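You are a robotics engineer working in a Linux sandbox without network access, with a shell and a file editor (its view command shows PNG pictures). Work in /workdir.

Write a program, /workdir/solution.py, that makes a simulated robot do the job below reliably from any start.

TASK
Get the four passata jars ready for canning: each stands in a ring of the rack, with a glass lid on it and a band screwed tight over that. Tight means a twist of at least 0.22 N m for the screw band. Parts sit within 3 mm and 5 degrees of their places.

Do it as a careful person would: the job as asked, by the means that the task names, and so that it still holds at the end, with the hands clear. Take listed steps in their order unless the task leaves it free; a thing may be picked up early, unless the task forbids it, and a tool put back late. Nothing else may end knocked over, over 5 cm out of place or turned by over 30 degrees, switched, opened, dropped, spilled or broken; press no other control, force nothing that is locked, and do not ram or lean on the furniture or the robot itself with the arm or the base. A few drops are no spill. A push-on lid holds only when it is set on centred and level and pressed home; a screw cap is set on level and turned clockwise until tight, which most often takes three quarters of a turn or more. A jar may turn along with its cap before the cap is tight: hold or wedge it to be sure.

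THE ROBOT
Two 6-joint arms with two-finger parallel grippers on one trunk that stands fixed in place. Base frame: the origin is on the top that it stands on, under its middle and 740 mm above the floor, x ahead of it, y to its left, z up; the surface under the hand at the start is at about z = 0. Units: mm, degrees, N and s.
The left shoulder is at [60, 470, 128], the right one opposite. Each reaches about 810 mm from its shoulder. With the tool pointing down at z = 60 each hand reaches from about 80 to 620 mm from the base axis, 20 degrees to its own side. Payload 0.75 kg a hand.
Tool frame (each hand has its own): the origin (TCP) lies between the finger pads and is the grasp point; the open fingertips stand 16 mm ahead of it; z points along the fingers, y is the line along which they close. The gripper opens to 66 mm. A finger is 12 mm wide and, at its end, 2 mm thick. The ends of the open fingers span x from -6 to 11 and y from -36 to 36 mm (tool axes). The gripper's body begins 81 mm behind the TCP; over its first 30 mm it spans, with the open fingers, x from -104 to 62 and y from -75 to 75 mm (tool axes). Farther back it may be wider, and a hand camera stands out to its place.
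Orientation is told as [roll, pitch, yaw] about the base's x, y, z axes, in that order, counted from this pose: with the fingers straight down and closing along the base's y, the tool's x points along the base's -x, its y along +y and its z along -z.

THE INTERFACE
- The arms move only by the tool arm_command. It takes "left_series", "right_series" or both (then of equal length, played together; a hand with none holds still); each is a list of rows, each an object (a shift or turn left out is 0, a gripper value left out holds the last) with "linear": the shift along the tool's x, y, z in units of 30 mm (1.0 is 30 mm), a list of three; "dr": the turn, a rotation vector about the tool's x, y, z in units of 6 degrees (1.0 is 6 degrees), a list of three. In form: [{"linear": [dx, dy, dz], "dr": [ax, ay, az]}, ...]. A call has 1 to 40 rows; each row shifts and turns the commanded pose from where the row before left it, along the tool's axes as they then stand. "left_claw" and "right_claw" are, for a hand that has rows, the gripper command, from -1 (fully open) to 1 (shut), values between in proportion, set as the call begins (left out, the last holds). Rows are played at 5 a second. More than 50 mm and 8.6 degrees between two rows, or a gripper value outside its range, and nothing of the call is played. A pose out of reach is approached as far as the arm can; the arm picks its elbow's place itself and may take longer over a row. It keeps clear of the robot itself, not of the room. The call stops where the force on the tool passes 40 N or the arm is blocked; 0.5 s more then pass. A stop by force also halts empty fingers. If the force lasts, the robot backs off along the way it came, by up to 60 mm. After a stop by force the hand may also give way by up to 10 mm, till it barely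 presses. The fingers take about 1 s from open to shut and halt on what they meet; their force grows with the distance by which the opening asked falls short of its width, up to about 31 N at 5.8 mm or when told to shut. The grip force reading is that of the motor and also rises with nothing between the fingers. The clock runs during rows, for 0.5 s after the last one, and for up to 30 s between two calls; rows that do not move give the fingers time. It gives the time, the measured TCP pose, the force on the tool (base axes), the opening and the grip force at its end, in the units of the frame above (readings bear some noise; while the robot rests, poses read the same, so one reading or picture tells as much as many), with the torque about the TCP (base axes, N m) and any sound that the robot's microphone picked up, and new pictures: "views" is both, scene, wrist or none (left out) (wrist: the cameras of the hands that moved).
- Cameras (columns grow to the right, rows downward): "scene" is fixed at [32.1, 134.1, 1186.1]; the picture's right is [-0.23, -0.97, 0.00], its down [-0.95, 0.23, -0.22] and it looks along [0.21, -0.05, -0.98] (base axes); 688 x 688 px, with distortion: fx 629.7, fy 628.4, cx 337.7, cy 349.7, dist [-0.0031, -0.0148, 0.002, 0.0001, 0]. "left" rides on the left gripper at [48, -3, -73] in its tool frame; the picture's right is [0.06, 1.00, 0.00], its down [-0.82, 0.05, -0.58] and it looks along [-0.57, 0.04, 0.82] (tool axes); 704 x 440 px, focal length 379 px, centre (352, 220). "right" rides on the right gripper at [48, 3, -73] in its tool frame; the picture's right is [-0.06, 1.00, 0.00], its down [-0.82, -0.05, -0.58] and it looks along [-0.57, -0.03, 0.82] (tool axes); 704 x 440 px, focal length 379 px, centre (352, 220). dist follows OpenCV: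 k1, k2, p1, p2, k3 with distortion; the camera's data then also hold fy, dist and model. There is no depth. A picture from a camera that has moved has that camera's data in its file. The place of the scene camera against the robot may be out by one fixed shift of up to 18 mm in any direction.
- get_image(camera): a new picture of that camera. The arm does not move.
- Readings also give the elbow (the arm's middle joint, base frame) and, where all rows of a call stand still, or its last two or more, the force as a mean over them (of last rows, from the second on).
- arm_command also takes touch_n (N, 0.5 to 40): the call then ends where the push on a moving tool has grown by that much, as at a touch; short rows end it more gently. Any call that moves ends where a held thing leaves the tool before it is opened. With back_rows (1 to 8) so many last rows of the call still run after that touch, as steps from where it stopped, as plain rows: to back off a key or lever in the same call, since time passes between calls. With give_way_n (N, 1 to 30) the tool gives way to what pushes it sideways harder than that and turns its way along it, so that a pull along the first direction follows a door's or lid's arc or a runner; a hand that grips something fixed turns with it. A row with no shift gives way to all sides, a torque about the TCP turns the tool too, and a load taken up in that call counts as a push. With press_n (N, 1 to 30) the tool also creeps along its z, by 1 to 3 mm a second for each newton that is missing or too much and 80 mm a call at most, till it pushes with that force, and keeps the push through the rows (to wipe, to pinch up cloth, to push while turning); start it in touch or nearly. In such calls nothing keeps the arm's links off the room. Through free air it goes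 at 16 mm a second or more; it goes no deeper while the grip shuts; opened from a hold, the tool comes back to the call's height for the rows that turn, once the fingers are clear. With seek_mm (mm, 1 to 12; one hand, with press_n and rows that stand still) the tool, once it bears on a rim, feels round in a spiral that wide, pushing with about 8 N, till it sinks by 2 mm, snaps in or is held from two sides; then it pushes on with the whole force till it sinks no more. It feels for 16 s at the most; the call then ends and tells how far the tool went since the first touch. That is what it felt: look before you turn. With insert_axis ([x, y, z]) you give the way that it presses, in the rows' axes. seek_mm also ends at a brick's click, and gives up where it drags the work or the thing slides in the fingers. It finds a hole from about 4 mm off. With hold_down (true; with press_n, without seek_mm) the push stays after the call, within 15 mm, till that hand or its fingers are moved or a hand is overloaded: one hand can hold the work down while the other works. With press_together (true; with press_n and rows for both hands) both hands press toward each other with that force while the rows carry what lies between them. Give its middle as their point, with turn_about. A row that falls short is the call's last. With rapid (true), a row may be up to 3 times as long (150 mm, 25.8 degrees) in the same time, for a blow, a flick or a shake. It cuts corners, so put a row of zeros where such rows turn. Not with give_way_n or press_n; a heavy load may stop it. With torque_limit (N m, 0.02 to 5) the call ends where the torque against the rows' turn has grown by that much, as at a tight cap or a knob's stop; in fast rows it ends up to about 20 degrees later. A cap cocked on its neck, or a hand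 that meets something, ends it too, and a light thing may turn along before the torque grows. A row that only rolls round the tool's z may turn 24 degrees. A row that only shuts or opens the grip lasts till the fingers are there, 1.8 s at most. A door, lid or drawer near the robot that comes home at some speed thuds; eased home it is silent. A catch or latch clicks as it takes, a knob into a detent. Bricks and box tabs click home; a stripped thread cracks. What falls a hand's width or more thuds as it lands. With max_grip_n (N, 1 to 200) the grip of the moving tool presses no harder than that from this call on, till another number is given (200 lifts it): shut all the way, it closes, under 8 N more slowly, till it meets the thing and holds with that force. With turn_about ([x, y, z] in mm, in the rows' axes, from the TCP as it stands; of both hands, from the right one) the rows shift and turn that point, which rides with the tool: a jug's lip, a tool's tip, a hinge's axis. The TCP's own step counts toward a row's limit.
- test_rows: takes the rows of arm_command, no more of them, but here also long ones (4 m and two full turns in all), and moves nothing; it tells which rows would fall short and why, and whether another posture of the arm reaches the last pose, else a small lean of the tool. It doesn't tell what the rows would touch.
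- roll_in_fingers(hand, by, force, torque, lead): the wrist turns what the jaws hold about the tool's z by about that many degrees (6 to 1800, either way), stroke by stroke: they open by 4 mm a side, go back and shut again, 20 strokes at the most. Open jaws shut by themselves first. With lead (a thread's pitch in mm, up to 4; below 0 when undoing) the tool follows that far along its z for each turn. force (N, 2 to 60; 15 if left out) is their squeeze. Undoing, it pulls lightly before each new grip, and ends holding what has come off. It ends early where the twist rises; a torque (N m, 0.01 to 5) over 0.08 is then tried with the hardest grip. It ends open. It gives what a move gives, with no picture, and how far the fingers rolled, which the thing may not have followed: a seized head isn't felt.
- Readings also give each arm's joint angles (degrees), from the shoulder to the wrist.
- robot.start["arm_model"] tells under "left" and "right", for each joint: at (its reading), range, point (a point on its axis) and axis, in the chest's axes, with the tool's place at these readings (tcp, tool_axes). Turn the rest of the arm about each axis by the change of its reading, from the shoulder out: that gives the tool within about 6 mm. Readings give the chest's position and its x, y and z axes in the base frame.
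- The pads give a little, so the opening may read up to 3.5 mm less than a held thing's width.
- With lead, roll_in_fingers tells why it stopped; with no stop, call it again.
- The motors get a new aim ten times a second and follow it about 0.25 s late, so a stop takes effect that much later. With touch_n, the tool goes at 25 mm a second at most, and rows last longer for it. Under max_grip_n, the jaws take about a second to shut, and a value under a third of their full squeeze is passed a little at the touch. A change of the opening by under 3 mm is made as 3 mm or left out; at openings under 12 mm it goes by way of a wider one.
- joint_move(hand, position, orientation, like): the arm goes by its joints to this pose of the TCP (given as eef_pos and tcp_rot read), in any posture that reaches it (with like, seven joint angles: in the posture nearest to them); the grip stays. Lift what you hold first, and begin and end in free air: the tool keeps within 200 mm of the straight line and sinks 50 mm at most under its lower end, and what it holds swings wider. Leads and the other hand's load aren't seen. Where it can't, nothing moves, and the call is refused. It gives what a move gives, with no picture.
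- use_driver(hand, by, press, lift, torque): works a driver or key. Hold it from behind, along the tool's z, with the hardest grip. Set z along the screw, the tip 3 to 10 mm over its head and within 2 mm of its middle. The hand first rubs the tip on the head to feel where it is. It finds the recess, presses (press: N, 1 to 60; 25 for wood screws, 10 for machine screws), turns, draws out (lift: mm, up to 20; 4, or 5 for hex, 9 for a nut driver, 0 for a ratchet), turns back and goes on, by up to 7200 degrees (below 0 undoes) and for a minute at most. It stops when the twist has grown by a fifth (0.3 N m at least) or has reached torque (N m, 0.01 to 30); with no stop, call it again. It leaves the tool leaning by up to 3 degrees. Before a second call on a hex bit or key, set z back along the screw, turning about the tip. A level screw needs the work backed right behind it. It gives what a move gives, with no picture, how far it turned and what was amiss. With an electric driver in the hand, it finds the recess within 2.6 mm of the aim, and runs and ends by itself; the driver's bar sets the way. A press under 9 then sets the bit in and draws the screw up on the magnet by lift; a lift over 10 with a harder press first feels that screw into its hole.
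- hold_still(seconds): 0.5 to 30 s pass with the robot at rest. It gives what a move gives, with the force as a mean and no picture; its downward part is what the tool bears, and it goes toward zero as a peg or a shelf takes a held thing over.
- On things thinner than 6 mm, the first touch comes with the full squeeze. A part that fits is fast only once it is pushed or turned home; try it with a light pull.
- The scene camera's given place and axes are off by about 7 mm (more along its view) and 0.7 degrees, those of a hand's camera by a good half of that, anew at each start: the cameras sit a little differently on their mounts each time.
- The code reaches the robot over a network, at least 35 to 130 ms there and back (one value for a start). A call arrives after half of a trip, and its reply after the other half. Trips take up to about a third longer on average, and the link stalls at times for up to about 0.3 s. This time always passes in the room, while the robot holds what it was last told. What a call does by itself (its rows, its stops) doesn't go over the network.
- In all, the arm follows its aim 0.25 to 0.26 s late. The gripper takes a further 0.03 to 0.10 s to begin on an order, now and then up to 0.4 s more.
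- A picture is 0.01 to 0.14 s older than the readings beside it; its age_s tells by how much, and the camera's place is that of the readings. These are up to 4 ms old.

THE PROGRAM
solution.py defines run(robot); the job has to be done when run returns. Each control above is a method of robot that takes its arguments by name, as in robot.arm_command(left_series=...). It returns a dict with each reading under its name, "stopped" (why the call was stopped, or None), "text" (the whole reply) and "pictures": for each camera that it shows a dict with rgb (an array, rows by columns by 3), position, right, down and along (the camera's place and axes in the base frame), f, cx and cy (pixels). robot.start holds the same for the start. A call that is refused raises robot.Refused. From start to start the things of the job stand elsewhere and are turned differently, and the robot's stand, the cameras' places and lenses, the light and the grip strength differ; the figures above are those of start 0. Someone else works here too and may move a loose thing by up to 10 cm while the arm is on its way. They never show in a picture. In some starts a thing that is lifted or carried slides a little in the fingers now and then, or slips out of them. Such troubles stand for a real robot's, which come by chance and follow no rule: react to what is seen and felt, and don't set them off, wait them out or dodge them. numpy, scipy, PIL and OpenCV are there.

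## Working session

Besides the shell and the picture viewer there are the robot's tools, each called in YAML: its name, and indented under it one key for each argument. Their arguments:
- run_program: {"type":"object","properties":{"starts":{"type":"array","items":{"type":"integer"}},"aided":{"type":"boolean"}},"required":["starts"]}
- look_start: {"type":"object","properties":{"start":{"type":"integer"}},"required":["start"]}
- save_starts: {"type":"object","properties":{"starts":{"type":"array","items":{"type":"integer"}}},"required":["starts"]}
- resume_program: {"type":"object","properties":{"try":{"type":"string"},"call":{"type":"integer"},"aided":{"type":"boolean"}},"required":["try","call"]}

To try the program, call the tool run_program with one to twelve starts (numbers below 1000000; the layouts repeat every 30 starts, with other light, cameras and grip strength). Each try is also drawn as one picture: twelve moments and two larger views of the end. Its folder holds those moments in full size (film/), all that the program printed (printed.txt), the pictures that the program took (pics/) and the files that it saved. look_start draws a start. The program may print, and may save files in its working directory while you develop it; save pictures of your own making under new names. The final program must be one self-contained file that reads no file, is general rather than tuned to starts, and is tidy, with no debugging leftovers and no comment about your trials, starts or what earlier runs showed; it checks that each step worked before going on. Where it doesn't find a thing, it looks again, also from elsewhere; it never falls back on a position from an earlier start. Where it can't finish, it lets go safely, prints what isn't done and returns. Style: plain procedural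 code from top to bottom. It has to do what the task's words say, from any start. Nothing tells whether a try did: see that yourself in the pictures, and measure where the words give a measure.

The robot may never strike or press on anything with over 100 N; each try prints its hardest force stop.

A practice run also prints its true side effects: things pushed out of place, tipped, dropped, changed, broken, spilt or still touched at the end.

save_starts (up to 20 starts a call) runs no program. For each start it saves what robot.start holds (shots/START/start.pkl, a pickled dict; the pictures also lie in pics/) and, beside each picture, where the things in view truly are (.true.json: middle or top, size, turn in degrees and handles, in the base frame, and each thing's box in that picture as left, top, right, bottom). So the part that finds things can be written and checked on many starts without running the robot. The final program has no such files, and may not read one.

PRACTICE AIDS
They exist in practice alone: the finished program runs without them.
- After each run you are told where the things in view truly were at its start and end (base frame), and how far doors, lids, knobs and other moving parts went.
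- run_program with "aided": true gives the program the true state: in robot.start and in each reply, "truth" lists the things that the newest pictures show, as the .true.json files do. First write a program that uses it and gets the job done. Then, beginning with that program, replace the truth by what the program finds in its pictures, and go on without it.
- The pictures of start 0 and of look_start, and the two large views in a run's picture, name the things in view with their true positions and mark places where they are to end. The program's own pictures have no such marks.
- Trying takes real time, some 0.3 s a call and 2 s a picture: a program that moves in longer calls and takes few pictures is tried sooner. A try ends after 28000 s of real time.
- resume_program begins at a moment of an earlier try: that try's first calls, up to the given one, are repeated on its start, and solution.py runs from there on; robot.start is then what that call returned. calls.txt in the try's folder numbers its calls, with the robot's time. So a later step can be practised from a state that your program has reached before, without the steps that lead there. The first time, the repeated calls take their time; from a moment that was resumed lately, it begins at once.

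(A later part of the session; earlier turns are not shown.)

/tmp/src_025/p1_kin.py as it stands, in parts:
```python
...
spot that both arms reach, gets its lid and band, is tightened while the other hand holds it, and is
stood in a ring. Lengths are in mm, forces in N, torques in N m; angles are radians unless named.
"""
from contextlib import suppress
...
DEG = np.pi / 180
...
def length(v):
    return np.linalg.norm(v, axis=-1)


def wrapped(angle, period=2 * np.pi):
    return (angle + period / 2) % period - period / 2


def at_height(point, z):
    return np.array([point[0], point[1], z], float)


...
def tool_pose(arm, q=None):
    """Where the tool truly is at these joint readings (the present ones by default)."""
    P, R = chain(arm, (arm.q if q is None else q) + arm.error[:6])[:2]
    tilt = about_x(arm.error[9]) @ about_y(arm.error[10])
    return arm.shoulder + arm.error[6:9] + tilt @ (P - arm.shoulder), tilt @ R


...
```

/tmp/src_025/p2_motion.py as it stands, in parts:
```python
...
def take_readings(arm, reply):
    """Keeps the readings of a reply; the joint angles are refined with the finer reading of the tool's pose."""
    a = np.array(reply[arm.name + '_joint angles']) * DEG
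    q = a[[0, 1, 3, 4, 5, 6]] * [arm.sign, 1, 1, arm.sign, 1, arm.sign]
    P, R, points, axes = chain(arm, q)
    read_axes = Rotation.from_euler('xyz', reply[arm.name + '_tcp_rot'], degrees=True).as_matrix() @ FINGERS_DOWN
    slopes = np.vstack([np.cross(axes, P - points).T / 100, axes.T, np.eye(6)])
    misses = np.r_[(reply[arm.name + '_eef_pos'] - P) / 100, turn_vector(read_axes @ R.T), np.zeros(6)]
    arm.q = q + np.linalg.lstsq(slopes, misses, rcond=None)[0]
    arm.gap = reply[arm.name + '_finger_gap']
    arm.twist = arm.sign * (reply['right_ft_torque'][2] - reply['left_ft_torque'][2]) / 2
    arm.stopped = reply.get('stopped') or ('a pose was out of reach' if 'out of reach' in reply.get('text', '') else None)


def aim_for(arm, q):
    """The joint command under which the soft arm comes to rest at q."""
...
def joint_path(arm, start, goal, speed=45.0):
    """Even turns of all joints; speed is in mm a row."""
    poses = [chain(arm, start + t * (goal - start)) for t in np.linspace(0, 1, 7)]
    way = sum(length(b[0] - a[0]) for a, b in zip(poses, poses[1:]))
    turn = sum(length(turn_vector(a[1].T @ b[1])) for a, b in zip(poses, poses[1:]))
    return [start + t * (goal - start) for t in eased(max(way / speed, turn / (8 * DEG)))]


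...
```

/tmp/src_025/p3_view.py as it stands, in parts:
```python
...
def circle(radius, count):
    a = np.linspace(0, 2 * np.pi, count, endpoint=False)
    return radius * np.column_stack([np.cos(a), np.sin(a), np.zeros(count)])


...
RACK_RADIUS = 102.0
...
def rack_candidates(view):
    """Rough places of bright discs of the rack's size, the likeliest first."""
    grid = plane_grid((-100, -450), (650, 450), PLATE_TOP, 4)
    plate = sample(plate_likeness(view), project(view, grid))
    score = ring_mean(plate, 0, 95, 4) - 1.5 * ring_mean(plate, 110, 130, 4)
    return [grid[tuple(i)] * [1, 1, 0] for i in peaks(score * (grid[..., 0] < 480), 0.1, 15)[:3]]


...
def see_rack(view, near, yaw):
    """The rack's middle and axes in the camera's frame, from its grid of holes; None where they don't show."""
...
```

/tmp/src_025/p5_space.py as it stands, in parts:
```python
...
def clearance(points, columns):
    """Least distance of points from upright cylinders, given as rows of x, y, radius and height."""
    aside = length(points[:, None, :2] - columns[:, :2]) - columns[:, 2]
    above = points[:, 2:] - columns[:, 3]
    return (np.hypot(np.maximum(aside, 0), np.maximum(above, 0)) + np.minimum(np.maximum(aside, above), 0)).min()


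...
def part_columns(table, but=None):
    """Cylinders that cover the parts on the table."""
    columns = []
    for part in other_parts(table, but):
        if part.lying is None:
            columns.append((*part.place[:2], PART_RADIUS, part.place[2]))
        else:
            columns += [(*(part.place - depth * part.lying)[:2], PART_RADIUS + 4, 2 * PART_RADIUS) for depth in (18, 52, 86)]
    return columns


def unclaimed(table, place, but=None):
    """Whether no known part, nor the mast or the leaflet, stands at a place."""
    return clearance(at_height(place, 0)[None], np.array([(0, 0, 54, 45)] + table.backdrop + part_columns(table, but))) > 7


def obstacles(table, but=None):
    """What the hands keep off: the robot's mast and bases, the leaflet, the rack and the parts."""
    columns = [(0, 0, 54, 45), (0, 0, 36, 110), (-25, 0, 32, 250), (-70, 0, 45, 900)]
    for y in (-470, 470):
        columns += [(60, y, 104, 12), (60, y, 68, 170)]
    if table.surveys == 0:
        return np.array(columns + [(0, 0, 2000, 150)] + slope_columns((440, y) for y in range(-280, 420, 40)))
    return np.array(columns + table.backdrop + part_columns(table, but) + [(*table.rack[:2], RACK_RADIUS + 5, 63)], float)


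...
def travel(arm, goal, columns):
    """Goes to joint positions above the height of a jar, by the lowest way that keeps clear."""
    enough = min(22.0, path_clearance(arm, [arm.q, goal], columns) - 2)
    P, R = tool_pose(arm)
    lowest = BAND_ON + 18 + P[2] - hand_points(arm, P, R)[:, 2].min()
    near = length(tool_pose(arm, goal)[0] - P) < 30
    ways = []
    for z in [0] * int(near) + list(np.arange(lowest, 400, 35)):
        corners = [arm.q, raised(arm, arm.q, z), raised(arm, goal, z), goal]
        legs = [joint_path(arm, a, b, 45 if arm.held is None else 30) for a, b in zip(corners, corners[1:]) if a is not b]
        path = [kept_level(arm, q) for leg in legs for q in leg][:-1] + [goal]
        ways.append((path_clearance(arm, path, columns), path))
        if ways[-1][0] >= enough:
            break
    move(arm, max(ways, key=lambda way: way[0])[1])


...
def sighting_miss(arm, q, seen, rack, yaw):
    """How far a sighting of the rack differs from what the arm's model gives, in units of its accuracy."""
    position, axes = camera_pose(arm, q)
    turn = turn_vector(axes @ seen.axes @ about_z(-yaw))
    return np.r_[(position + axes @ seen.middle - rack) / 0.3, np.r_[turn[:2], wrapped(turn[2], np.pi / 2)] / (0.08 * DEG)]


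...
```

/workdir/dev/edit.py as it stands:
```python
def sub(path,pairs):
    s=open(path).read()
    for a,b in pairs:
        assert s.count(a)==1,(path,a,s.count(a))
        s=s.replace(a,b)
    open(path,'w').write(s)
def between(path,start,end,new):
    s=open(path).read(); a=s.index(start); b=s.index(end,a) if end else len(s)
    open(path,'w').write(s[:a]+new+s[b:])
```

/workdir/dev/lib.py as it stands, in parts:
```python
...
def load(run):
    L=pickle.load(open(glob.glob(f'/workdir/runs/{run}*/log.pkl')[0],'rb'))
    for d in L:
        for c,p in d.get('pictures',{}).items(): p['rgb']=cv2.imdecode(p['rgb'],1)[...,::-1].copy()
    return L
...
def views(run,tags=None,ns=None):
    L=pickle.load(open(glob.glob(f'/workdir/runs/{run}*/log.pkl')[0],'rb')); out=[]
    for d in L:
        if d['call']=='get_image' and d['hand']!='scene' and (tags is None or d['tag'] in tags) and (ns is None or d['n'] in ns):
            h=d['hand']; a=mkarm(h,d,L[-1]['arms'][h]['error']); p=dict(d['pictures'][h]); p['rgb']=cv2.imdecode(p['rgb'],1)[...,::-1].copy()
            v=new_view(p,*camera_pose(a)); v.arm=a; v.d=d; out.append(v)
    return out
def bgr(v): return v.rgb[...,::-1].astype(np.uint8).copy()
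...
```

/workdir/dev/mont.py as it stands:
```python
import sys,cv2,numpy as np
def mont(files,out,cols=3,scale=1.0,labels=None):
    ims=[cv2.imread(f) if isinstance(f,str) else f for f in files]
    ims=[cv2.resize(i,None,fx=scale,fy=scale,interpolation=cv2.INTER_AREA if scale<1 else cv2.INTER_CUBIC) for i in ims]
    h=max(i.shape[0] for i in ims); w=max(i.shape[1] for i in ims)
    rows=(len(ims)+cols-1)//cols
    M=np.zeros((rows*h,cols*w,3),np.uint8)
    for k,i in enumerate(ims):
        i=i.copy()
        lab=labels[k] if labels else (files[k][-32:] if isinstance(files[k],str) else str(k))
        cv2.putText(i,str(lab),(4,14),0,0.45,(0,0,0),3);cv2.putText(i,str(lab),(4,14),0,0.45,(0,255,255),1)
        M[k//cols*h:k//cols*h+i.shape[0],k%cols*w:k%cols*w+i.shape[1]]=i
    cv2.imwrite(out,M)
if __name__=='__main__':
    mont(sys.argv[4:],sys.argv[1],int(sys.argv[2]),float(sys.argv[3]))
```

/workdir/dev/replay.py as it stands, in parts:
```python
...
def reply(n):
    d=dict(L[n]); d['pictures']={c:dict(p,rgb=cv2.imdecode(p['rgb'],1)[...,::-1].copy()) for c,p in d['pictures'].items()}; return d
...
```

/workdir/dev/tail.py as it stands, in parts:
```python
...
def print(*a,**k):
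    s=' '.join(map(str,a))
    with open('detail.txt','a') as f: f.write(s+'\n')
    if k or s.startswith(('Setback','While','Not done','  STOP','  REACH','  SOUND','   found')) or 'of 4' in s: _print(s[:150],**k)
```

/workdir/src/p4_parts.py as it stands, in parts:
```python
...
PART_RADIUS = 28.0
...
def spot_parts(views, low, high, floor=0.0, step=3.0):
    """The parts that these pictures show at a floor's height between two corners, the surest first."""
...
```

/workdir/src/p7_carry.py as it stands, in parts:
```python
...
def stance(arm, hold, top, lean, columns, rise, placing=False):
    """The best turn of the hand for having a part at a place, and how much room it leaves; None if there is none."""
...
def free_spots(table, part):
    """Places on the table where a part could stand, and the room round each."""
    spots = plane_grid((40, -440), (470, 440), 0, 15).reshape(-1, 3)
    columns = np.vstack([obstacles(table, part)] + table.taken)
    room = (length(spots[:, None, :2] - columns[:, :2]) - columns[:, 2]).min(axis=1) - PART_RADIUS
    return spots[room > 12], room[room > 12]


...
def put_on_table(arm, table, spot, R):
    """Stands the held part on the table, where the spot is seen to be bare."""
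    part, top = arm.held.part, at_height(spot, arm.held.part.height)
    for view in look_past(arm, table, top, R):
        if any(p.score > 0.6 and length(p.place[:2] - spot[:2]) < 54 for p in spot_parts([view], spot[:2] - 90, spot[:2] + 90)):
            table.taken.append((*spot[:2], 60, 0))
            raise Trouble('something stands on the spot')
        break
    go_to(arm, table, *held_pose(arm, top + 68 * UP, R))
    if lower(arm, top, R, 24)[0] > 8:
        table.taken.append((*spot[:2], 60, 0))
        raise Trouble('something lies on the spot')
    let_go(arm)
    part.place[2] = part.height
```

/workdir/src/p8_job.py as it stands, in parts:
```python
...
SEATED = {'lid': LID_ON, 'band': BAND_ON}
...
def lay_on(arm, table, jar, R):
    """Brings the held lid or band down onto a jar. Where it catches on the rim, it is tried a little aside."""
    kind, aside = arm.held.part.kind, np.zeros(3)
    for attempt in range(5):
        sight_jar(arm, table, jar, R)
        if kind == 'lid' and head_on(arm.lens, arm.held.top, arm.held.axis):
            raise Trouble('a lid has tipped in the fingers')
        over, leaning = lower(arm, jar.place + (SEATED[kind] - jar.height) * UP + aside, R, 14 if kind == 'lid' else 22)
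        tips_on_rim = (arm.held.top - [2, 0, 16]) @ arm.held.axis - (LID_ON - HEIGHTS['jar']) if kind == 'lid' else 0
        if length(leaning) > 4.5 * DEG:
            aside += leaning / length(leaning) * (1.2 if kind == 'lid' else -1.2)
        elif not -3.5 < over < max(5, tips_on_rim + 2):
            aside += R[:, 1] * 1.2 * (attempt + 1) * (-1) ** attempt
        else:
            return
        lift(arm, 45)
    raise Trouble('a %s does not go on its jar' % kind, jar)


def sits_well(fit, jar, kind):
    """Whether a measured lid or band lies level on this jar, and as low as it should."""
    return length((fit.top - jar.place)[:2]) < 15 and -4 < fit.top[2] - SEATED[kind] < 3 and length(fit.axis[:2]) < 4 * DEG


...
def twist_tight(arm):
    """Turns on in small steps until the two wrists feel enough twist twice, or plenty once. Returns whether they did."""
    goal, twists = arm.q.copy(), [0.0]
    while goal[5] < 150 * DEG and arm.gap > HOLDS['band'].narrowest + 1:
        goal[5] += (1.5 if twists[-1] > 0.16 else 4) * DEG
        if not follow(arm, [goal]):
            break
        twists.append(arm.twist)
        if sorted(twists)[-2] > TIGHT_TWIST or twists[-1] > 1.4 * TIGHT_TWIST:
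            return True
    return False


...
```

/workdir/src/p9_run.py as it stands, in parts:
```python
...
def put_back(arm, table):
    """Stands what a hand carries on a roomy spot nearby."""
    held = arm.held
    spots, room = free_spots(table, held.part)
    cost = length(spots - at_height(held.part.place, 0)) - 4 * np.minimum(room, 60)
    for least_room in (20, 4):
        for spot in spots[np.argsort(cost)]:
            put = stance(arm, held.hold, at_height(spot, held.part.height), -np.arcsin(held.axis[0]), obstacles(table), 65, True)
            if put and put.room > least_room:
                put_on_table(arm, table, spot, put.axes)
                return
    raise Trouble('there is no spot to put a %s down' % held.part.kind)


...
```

View /tmp/m.png

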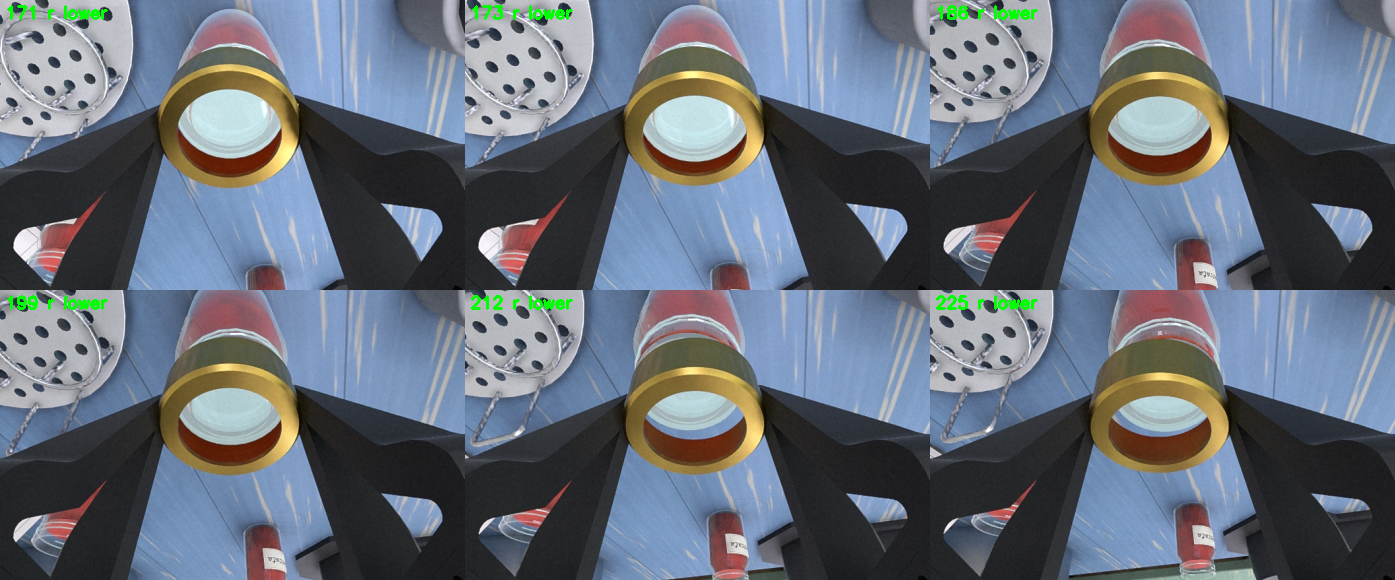

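```bash
cd /workdir; python3 - <<'E'
import sys; sys.path.insert(0,'dev')
from lib import *
V=views('025_start35',ns=list(range(150,280)))
ims=[]
for v in V:
    d=v.d; P,R=tool_pose(v.arm)
    T=[t for t in d.get('truth',[]) if 'jar' in t['name'] and length(np.array(t['centre'][:2])-(162,10))<20]
    if 'place' in d and d['kind']=='lid': print(d['n'],'measure',d['place'],[(t['centre'],t['tilt']) for t in T])
    if 'htop' in d and 'lower' in d['stack'] and P[2]<125 and length(P[:2]-(162,10))<20:
        print(d['n'],'  top',P+R@d['htop'],'axis',(R@d['haxis'])[:2]/DEG,'htop',d['htop'],[(t['centre'],t['tilt']) for t in T])
        im=cv2.resize(bgr(v)[10:310,200:500],(300,300)); cv2.putText(im,str(d['n']),(3,15),0,.5,(0,255,0),1); ims.append(im)
while len(ims)%5: ims.append(ims[0]*0)
cv2.imwrite('/tmp/m.png',np.vstack([np.hstack(ims[i:i+5]) for i in range(0,len(ims),5)]))
E
```

```text
154 measure [161.76   9.44 103.79] [([165.0, 9.0, 48.0], 0)]
163 measure [161.59   9.46 103.46] [([165.0, 9.0, 48.0], 0)]
171   top [162.05  10.4  117.22] axis [0.04 0.37] htop [ 1.85 -0.   -3.  ] [([165.0, 9.0, 48.0], 0)]
173   top [161.76  12.93 113.53] axis [1.12 4.79] htop [ 0.57 -0.05 -2.86] [([165.0, 9.0, 48.0], 0)]
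176 measure [160.72  10.3  103.23] [([165.0, 9.0, 48.0], 0)]
184   top [159.91   8.8  116.44] axis [0.15 0.18] htop [ 0.55 -0.06 -2.86] [([165.0, 9.0, 48.0], 0)]
186   top [160.23  11.76 115.56] axis [ 0.02 -0.43] htop [ 0.34 -0.05 -2.81] [([166.0, 9.0, 48.0], 0)]
189 measure [160.78  10.52 103.37] [([165.0, 9.0, 48.0], 0)]
197   top [162.81  10.26 117.21] axis [-0.16 -0.46] htop [ 0.33 -0.05 -2.81] [([165.0, 9.0, 48.0], 0)]
199   top [162.76  11.29 115.4 ] axis [-0.03 -0.47] htop [-0.   -0.05 -2.79] [([165.0, 9.0, 48.0], 0)]
202 measure [161.68  10.17 103.59] [([165.0, 9.0, 48.0], 0)]
210   top [159.98  11.43 121.74] axis [ 0.2  -0.53] htop [ 0.04 -0.04 -2.86] [([165.0, 9.0, 48.0], 0)]
212   top [160.57  15.28 121.48] axis [ 0.13 -0.82] htop [-0.74  0.02 -2.67] [([166.0, 9.0, 48.0], 0)]
215 measure [161.86  10.32 103.67] [([166.0, 9.0, 48.0], 0)]
223   top [165.19  10.73 121.72] axis [-0.03 -0.87] htop [-0.68  0.02 -2.73] [([165.0, 9.0, 48.0], 0)]
225   top [165.02  13.83 121.47] axis [0.5  0.46] htop [-1.56 -0.09 -2.76] [([165.0, 10.0, 48.0], 1)]
262 measure [161.14   9.76 103.41] [([166.0, 10.0, 48.0], 0)]
270   top [161.15   9.21 117.49] axis [-0.13 -0.52] htop [ 2.21  0.   -2.87] [([166.0, 10.0, 48.0], 0)]
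272   top [160.85  10.32 108.74] axis [ 0.   -0.35] htop [ 2.01  0.01 -2.81] [([165.0, 10.0, 48.0], 0)]
```

View /tmp/m.png

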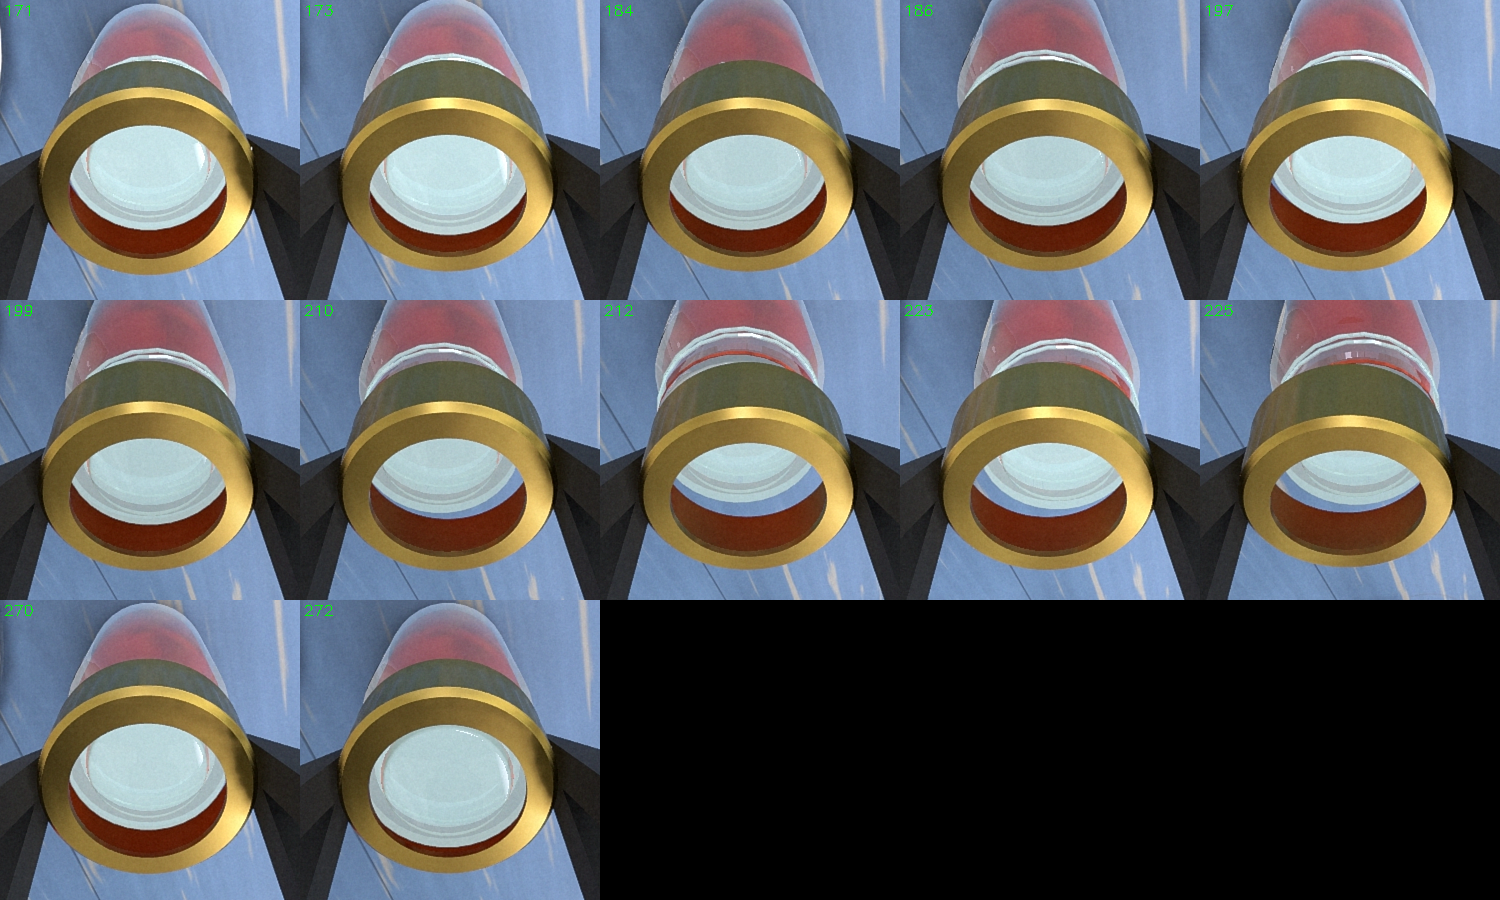

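```bash
cd /workdir; cat > /tmp/e.py <<'E'
import sys; sys.path.insert(0,'dev')
from edit import *
sub('src/p8_job.py',[("aside += R[:, 1] * 1.2 * (attempt + 1) * (-1) ** attempt","aside = R @ circle(1.3, 4)[attempt % 4]")])
E
python3 /tmp/e.py; python3 dev/show.py 025_start43 c 681 700 | cut -c1-110;  python3 - <<'E'
import sys; sys.path.insert(0,'dev')
from lib import *
V=views('025_start43',ns=list(range(681,740)))
ims=[]
for v in V:
    if v.d['stack'][1]=='stand_in_ring' or v.d['stack'][1]=='views_of':
        s=see_rack(v,np.array([355,70,0.]),0.)
        T=[t for t in v.d.get('truth',[]) if 'rack' in t['name']]
        print(v.d['n'],v.d['stack'][1],s and (v.position+v.axes@s.middle,np.arctan2((v.axes@s.axes)[1,0],(v.axes@s.axes)[0,0])/DEG,s.holes),[(t['centre'],t['yaw']) for t in T]); ims.append(bgr(v))
cv2.imwrite('/tmp/m.png',np.vstack([np.hstack(ims[:2]),np.hstack(ims[2:4])]))
E
```

```text
681 l  travel views_of check_rack [225.1  86.8 248.3] miss[-0.4 -1.1  0.4] F[-1.0, 0.3, 0.1] g65.7
682 l PIC views_of check_rack stand_in_ring [225.1  86.8 248.3]  
683 l  travel views_of check_rack [225.1  86.8 248.3]  F[-0.5, -0.5, 0.9] g65.7
684 l  travel views_of check_rack [219.9 362.7 254.8] miss[ 0.1 -0.8  2.2] F[-0.8, 0.3, 0.5] g65.7
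685 l PIC views_of check_rack stand_in_ring [219.9 362.7 254.8]  
686 l  travel go_to approach [166.5  13.  153.8] miss[-0.2 -0.1  0.8] F[-0.8, -0.3, -0.6] g65.7
687 l PIC look_at approach take [166.5  13.  153.8]  
688 l  step_to grip take [167.3   6.1 124.5] miss[-1.4 -0.3  1.2] F[-0.3, 0.3, 0.4] g65.7
689 l PIC look_at grip take [167.3   6.1 124.5]  
690 l  step_to settle grip [168.2   4.6 102.4] miss[-0.4 -0.6  1.2] F[-0.4, 0.9, -0.6] g65.7
691 l  step_to settle grip [168.1   4.1 101.3] miss[-0.5 -1.2  0.1] F[-0.3, -0.9, -0.1] g65.7
692 l  set_fingers grip take [168.1   4.1 101.3]  F[1.3, 0.1, -0.5] g52.2
693 l  lift take stand_in_ring [168.3   4.5 120.4] miss[-0.2  0.  -5.9] F[0.8, -1.5, -4.1] g52.0
694 l  travel go_to stand_in_ring [313.9 120.5 222.1] miss[ 1.5 -0.5 -5. ] F[0.7, -1.3, -3.5] g52.0
695 l PIC stand_in_ring work _run_code [313.9 120.5 222.1]  
696 r  set_fingers empty_hand recover [ 281.6 -527.9  279.7]  F[-0.5, -0.2, 0.0] g65.8
697 l  set_fingers empty_hand recover [313.9 120.5 222.1]  F[0.7, -1.6, -3.2] g52.0
698 l  travel go_to look_past [256.2  37.7 165.6] miss[ 0.7 -1.  -5.4] F[0.8, -1.0, -3.5] g51.9
699 l PIC look_past put_on_table put_back [256.2  37.7 165.6]  
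682 views_of (array([359.63, 155.22,   0.08]), np.float64(-6.054159355522908), 41) [([369.0, 155.0, 31.0], 84.0)]
685 views_of (array([361.68, 163.83,  -3.74]), np.float64(-5.479526804369272), 32) [([369.0, 155.0, 31.0], 84.0)]
695 stand_in_ring (array([359.58, 156.02,   0.62]), np.float64(-6.038423055069172), 14) [([369.0, 155.0, 31.0], 84.0)]
716 views_of (array([358.91, 156.04,   0.25]), np.float64(-6.162342298310198), 34) [([369.0, 155.0, 31.0], 84.0)]
718 views_of (array([359.26, 153.76,   1.2 ]), np.float64(-6.108398150166081), 35) [([369.0, 155.0, 31.0], 84.0)]
727 stand_in_ring None [([369.0, 155.0, 31.0], 84.0)]
```

View /tmp/m.png

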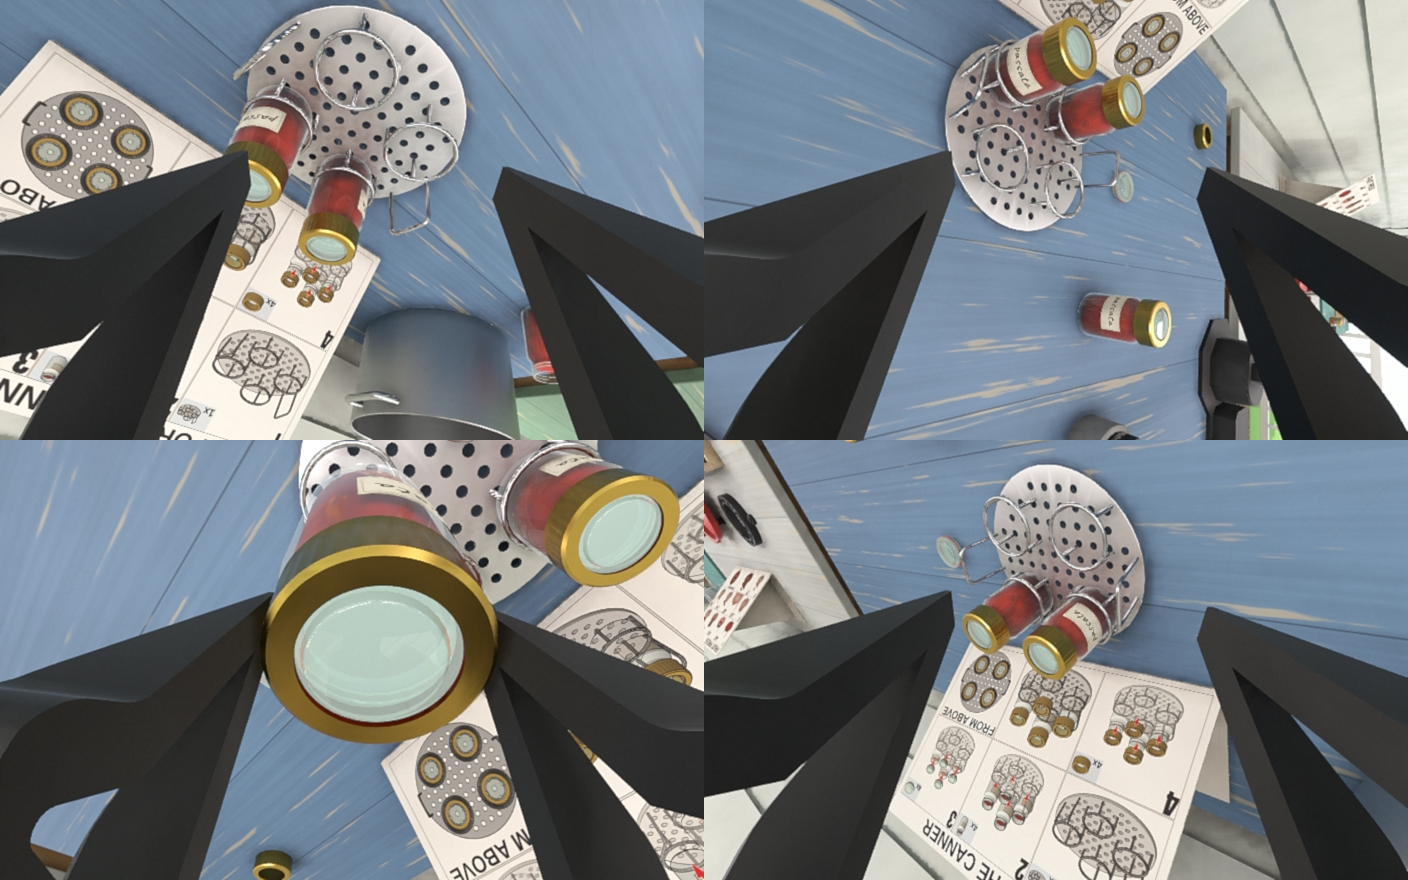

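```bash
cd /workdir; cat > /tmp/t5.py <<'E'
import sys; sys.path.insert(0,'dev')
from lib import *
for run in sys.argv[1:]:
    L=pickle.load(open(glob.glob(f'runs/{run}*/log.pkl')[0],'rb'))
    ns=[d['n'] for d in L if d['call']=='get_image' and d['stack'][1]=='views_of' and d['stack'][2] in('check_rack','sight_rack')]
    del L
    V=views(run,ns=ns); rack=None; out=[]
    for v in V:
        s=None
        for near in ([rack] if rack is not None else [])+rack_candidates(v):
            s=see_rack(v,near,0.)
            if s: break
        if not s: continue
        p=v.position+v.axes@s.middle; A=v.axes@s.axes
        if rack is None: rack=at_height(p,0)
        out.append((v.d['n'],v.arm.name[0],v.d['stack'][2],p,A[:2,2]/DEG,s.holes,s.miss,v.arm.q/DEG))
    ref=np.median([o[3] for o in out if o[2]=='sight_rack'],axis=0)
    e=[length(o[3]-ref) for o in out if o[2]=='check_rack']
    print(run,np.round(e,1))
    for o in out:
        if length(o[3]-ref)>2.5: print('   ',*o[:3],o[3]-ref,o[4],o[5],'%.2f'%o[6],o[7].round())
E
python3 /tmp/t5.py 025_start43 025_start31 025_start32 025_start33 025_start34 025_start35 025_start36 025_start38 025_start40 025_start41 025_start44
```

```text
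025_start43 [0.7 1.1 0.9 8.8 0.8 2.7 1.  0.6]
    16 l sight_rack [ 1.31  3.54 -1.71] [-0.05 -0.57] 47 0.06 [-47. -64. 151.  17.  37. 103.]
    685 l check_rack [ 2.05  7.68 -3.72] [ 0.07 -0.86] 34 0.06 [-28. -72. 147.  -8.  43. 134.]
    718 l check_rack [-0.4  -2.4   1.25] [0.18 0.36] 35 0.08 [ -99.  -20.  112.   32.   77. -134.]
025_start31 [0.7 0.7 0.5 0.5 0.3]
025_start32 [0.5 0.8 0.1 0.2 0.6]
025_start33 [1.8 0.3 0.2 1.5 0.5 1.  0.6]
025_start34 [0.1 0.5 0.4 0.6 0.4]
025_start35 [0.4 0.6 0.2 0.4 1.1]
025_start36 [0.3 0.8]
025_start38 [0.8 0.5 0.4 1.2 0.1]
025_start40 [0.5 0.7 0.7 0.6 0.6]
025_start41 [0.2 0.6 0.7 1.2 0.7]
    12 l sight_rack [-3.47  5.31 -9.03] [ 0.66 -1.16] 48 0.09 [-71. -70. 152.  39.  52.  76.]
025_start44 [0.6 0.2 1.2 0.5 0.8 0.6 0.8]
```

```bash
cd /workdir; cat >> /tmp/t5.py <<'E'
    ALL=globals().setdefault('ALL',[]); ALL+=[(length(o[3]-ref),*o[7]) for o in out]
A=np.array(ALL); np.save('/tmp/A.npy',A)
for lo in range(-90,60,10):
    m=(A[:,2]>=lo)&(A[:,2]<lo+10)
    if m.any(): print(lo,m.sum(),np.sort(A[m,0])[::-1][:8].round(1),np.median(A[m,0]).round(1))
E
python3 /tmp/t5.py 025_start43 025_start31 025_start32 025_start33 025_start34 025_start35 025_start36 025_start38 025_start40 025_start41 025_start44 021_start37 021_start42 021_start47 021_start49 | grep -v "^0"
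```

```text
    16 l sight_rack [ 1.31  3.54 -1.71] [-0.05 -0.57] 47 0.06 [-47. -64. 151.  17.  37. 103.]
    685 l check_rack [ 2.05  7.68 -3.72] [ 0.07 -0.86] 34 0.06 [-28. -72. 147.  -8.  43. 134.]
    718 l check_rack [-0.4  -2.4   1.25] [0.18 0.36] 35 0.08 [ -99.  -20.  112.   32.   77. -134.]
    12 l sight_rack [-3.47  5.31 -9.03] [ 0.66 -1.16] 48 0.09 [-71. -70. 152.  39.  52.  76.]
-80 2 [8.8 0.3] 4.5
-70 5 [11.   4.1  1.3  1.1  0.9] 1.3
-60 2 [0.3 0.2] 0.3
-50 7 [1.5 0.4 0.4 0.3 0.3 0.2 0.2] 0.3
-40 19 [1.  0.8 0.5 0.5 0.4 0.3 0.3 0.3] 0.3
-30 27 [2.7 1.4 1.2 1.  0.7 0.7 0.5 0.4] 0.3
-20 25 [1.2 1.1 1.1 0.8 0.8 0.7 0.6 0.6] 0.5
-10 72 [1.8 1.3 1.2 1.2 1.2 1.2 1.2 1.1] 0.4
10 39 [1.6 1.2 0.9 0.8 0.7 0.6 0.6 0.5] 0.2
20 15 [1.5 1.4 1.  0.5 0.3 0.3 0.2 0.2] 0.2
30 37 [1.2 0.9 0.8 0.7 0.7 0.6 0.6 0.5] 0.3
40 15 [0.7 0.6 0.6 0.4 0.4 0.2 0.2 0.2] 0.2
```

```bash
cd /workdir; cat > /tmp/e.py <<'E'
import sys; sys.path.insert(0,'dev')
from edit import *
sub('src/p5_space.py',[("""                if q is not None and abs(q[3]) < 45 * DEG and q[4] > 20 * DEG and q[2] > 35 * DEG \\
                        and clearance""","""                if q is not None and q[1] > -55 * DEG and q[2] > 35 * DEG and abs(q[3]) < 45 * DEG and q[4] > 20 * DEG \\
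                        and clearance""")])
sub('src/p1_kin.py',[("""stood in a ring. Lengths are in mm, forces in N, torques in N m; angles are radians unless named.
""","""stood in a ring. After a step that went wrong the hands are emptied, lost parts are looked for, and a
fallen jar is stood up again.

Lengths are in mm, forces in N, torques in N m; angles are radians unless named.
""")])
E
python3 /tmp/e.py; dev/build.sh; awk 'length>120{print FILENAME": "FNR": "length}' src/p*.py; python3 -m pyflakes solution.py 2>&1 | head; python3 - <<'E'
import ast,re
s=open('/workdir/solution.py').read(); t=ast.parse(s)
names=[n.name for n in t.body if isinstance(n,(ast.FunctionDef,ast.ClassDef))]+[x.id for n in t.body if isinstance(n,ast.Assign) for tt in n.targets for x in ast.walk(tt) if isinstance(x,ast.Name)]
print([n for n in names if len(re.findall(r'\b'+n+r'\b',s))<2])
E
```

```text
src/p2_motion.py: 29: 122
src/p5_space.py: 48: 125
src/p5_space.py: 54: 123
src/p5_space.py: 64: 122
src/p5_space.py: 104: 122
src/p5_space.py: 166: 123
src/p7_carry.py: 270: 128
src/p8_job.py: 108: 123
src/p8_job.py: 158: 121
src/p9_run.py: 15: 129
python3.13: No module named pyflakes
['run']
```

```bash
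cd /workdir; cat > /tmp/e.py <<'E'
import sys; sys.path.insert(0,'dev')
from edit import *
sub('src/p2_motion.py',[("""    arm.stopped = reply.get('stopped') or ('a pose was out of reach' if 'out of reach' in reply.get('text', '') else None)
""","""    arm.stopped = reply.get('stopped')
    if not arm.stopped and 'out of reach' in reply.get('text', ''):
        arm.stopped = 'a pose was out of reach'
""")])
sub('src/p5_space.py',[("""            columns += [(*(part.place - depth * part.lying)[:2], PART_RADIUS + 4, 2 * PART_RADIUS) for depth in (18, 52, 86)]
""","""            middles = [part.place - depth * part.lying for depth in (18, 52, 86)]
            columns += [(*middle[:2], PART_RADIUS + 4, 2 * PART_RADIUS) for middle in middles]
"""),
("""    return clearance(at_height(place, 0)[None], np.array([(0, 0, 54, 45)] + table.backdrop + part_columns(table, but))) > 7
""","""    columns = np.array([(0, 0, 54, 45)] + table.backdrop + part_columns(table, but))
    return clearance(at_height(place, 0)[None], columns) > 7
"""),
("""    return np.array(columns + table.backdrop + part_columns(table, but) + [(*table.rack[:2], RACK_RADIUS + 5, 63)], float)
""","""    rack = (*table.rack[:2], RACK_RADIUS + 5, 63)
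    return np.array(columns + [rack] + table.backdrop + part_columns(table, but), float)
"""),
("""    ways = []
    for z in""","""    speed, ways = 45 if arm.held is None else 30, []
    for z in"""),
("joint_path(arm, a, b, 45 if arm.held is None else 30)","joint_path(arm, a, b, speed)"),
("""    return np.r_[(position + axes @ seen.middle - rack) / 0.3, np.r_[turn[:2], wrapped(turn[2], np.pi / 2)] / (0.08 * DEG)]
""","""    turn[2] = wrapped(turn[2], np.pi / 2)
    return np.r_[(position + axes @ seen.middle - rack) / 0.3, turn / (0.08 * DEG)]
""")])
sub('src/p7_carry.py',[("""        if any(p.score > 0.6 and length(p.place[:2] - spot[:2]) < 54 for p in spot_parts([view], spot[:2] - 90, spot[:2] + 90)):
""","""        nearby = spot_parts([view], spot[:2] - 90, spot[:2] + 90)
        if any(p.score > 0.6 and length(p.place[:2] - spot[:2]) < 54 for p in nearby):
""")])
sub('src/p8_job.py',[("""    return length((fit.top - jar.place)[:2]) < 15 and -4 < fit.top[2] - SEATED[kind] < 3 and length(fit.axis[:2]) < 4 * DEG
""","""    low = -4 < fit.top[2] - SEATED[kind] < 3
    return low and length((fit.top - jar.place)[:2]) < 15 and length(fit.axis[:2]) < 4 * DEG
"""),
("Turns on in small steps until the two wrists feel enough twist twice, or plenty once. Returns whether they did.","Turns on in small steps until the wrists feel enough twist twice, or plenty once. Returns whether they did.")])
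sub('src/p9_run.py',[("""            put = stance(arm, held.hold, at_height(spot, held.part.height), -np.arcsin(held.axis[0]), obstacles(table), 65, True)
""","""            put = stance(arm, held.hold, at_height(spot, held.part.height), lean, obstacles(table), 65, True)
"""),
("""    held = arm.held
    spots, room = free_spots(table, held.part)
""","""    held, lean = arm.held, -np.arcsin(arm.held.axis[0])
    spots, room = free_spots(table, held.part)
""")])
E
python3 /tmp/e.py; awk 'length>120{print FILENAME": "FNR": "length}' src/p*.py; dev/build.sh dev < dev/tail.py; cp -r src /tmp/src_027
```

```text
(no output)
```

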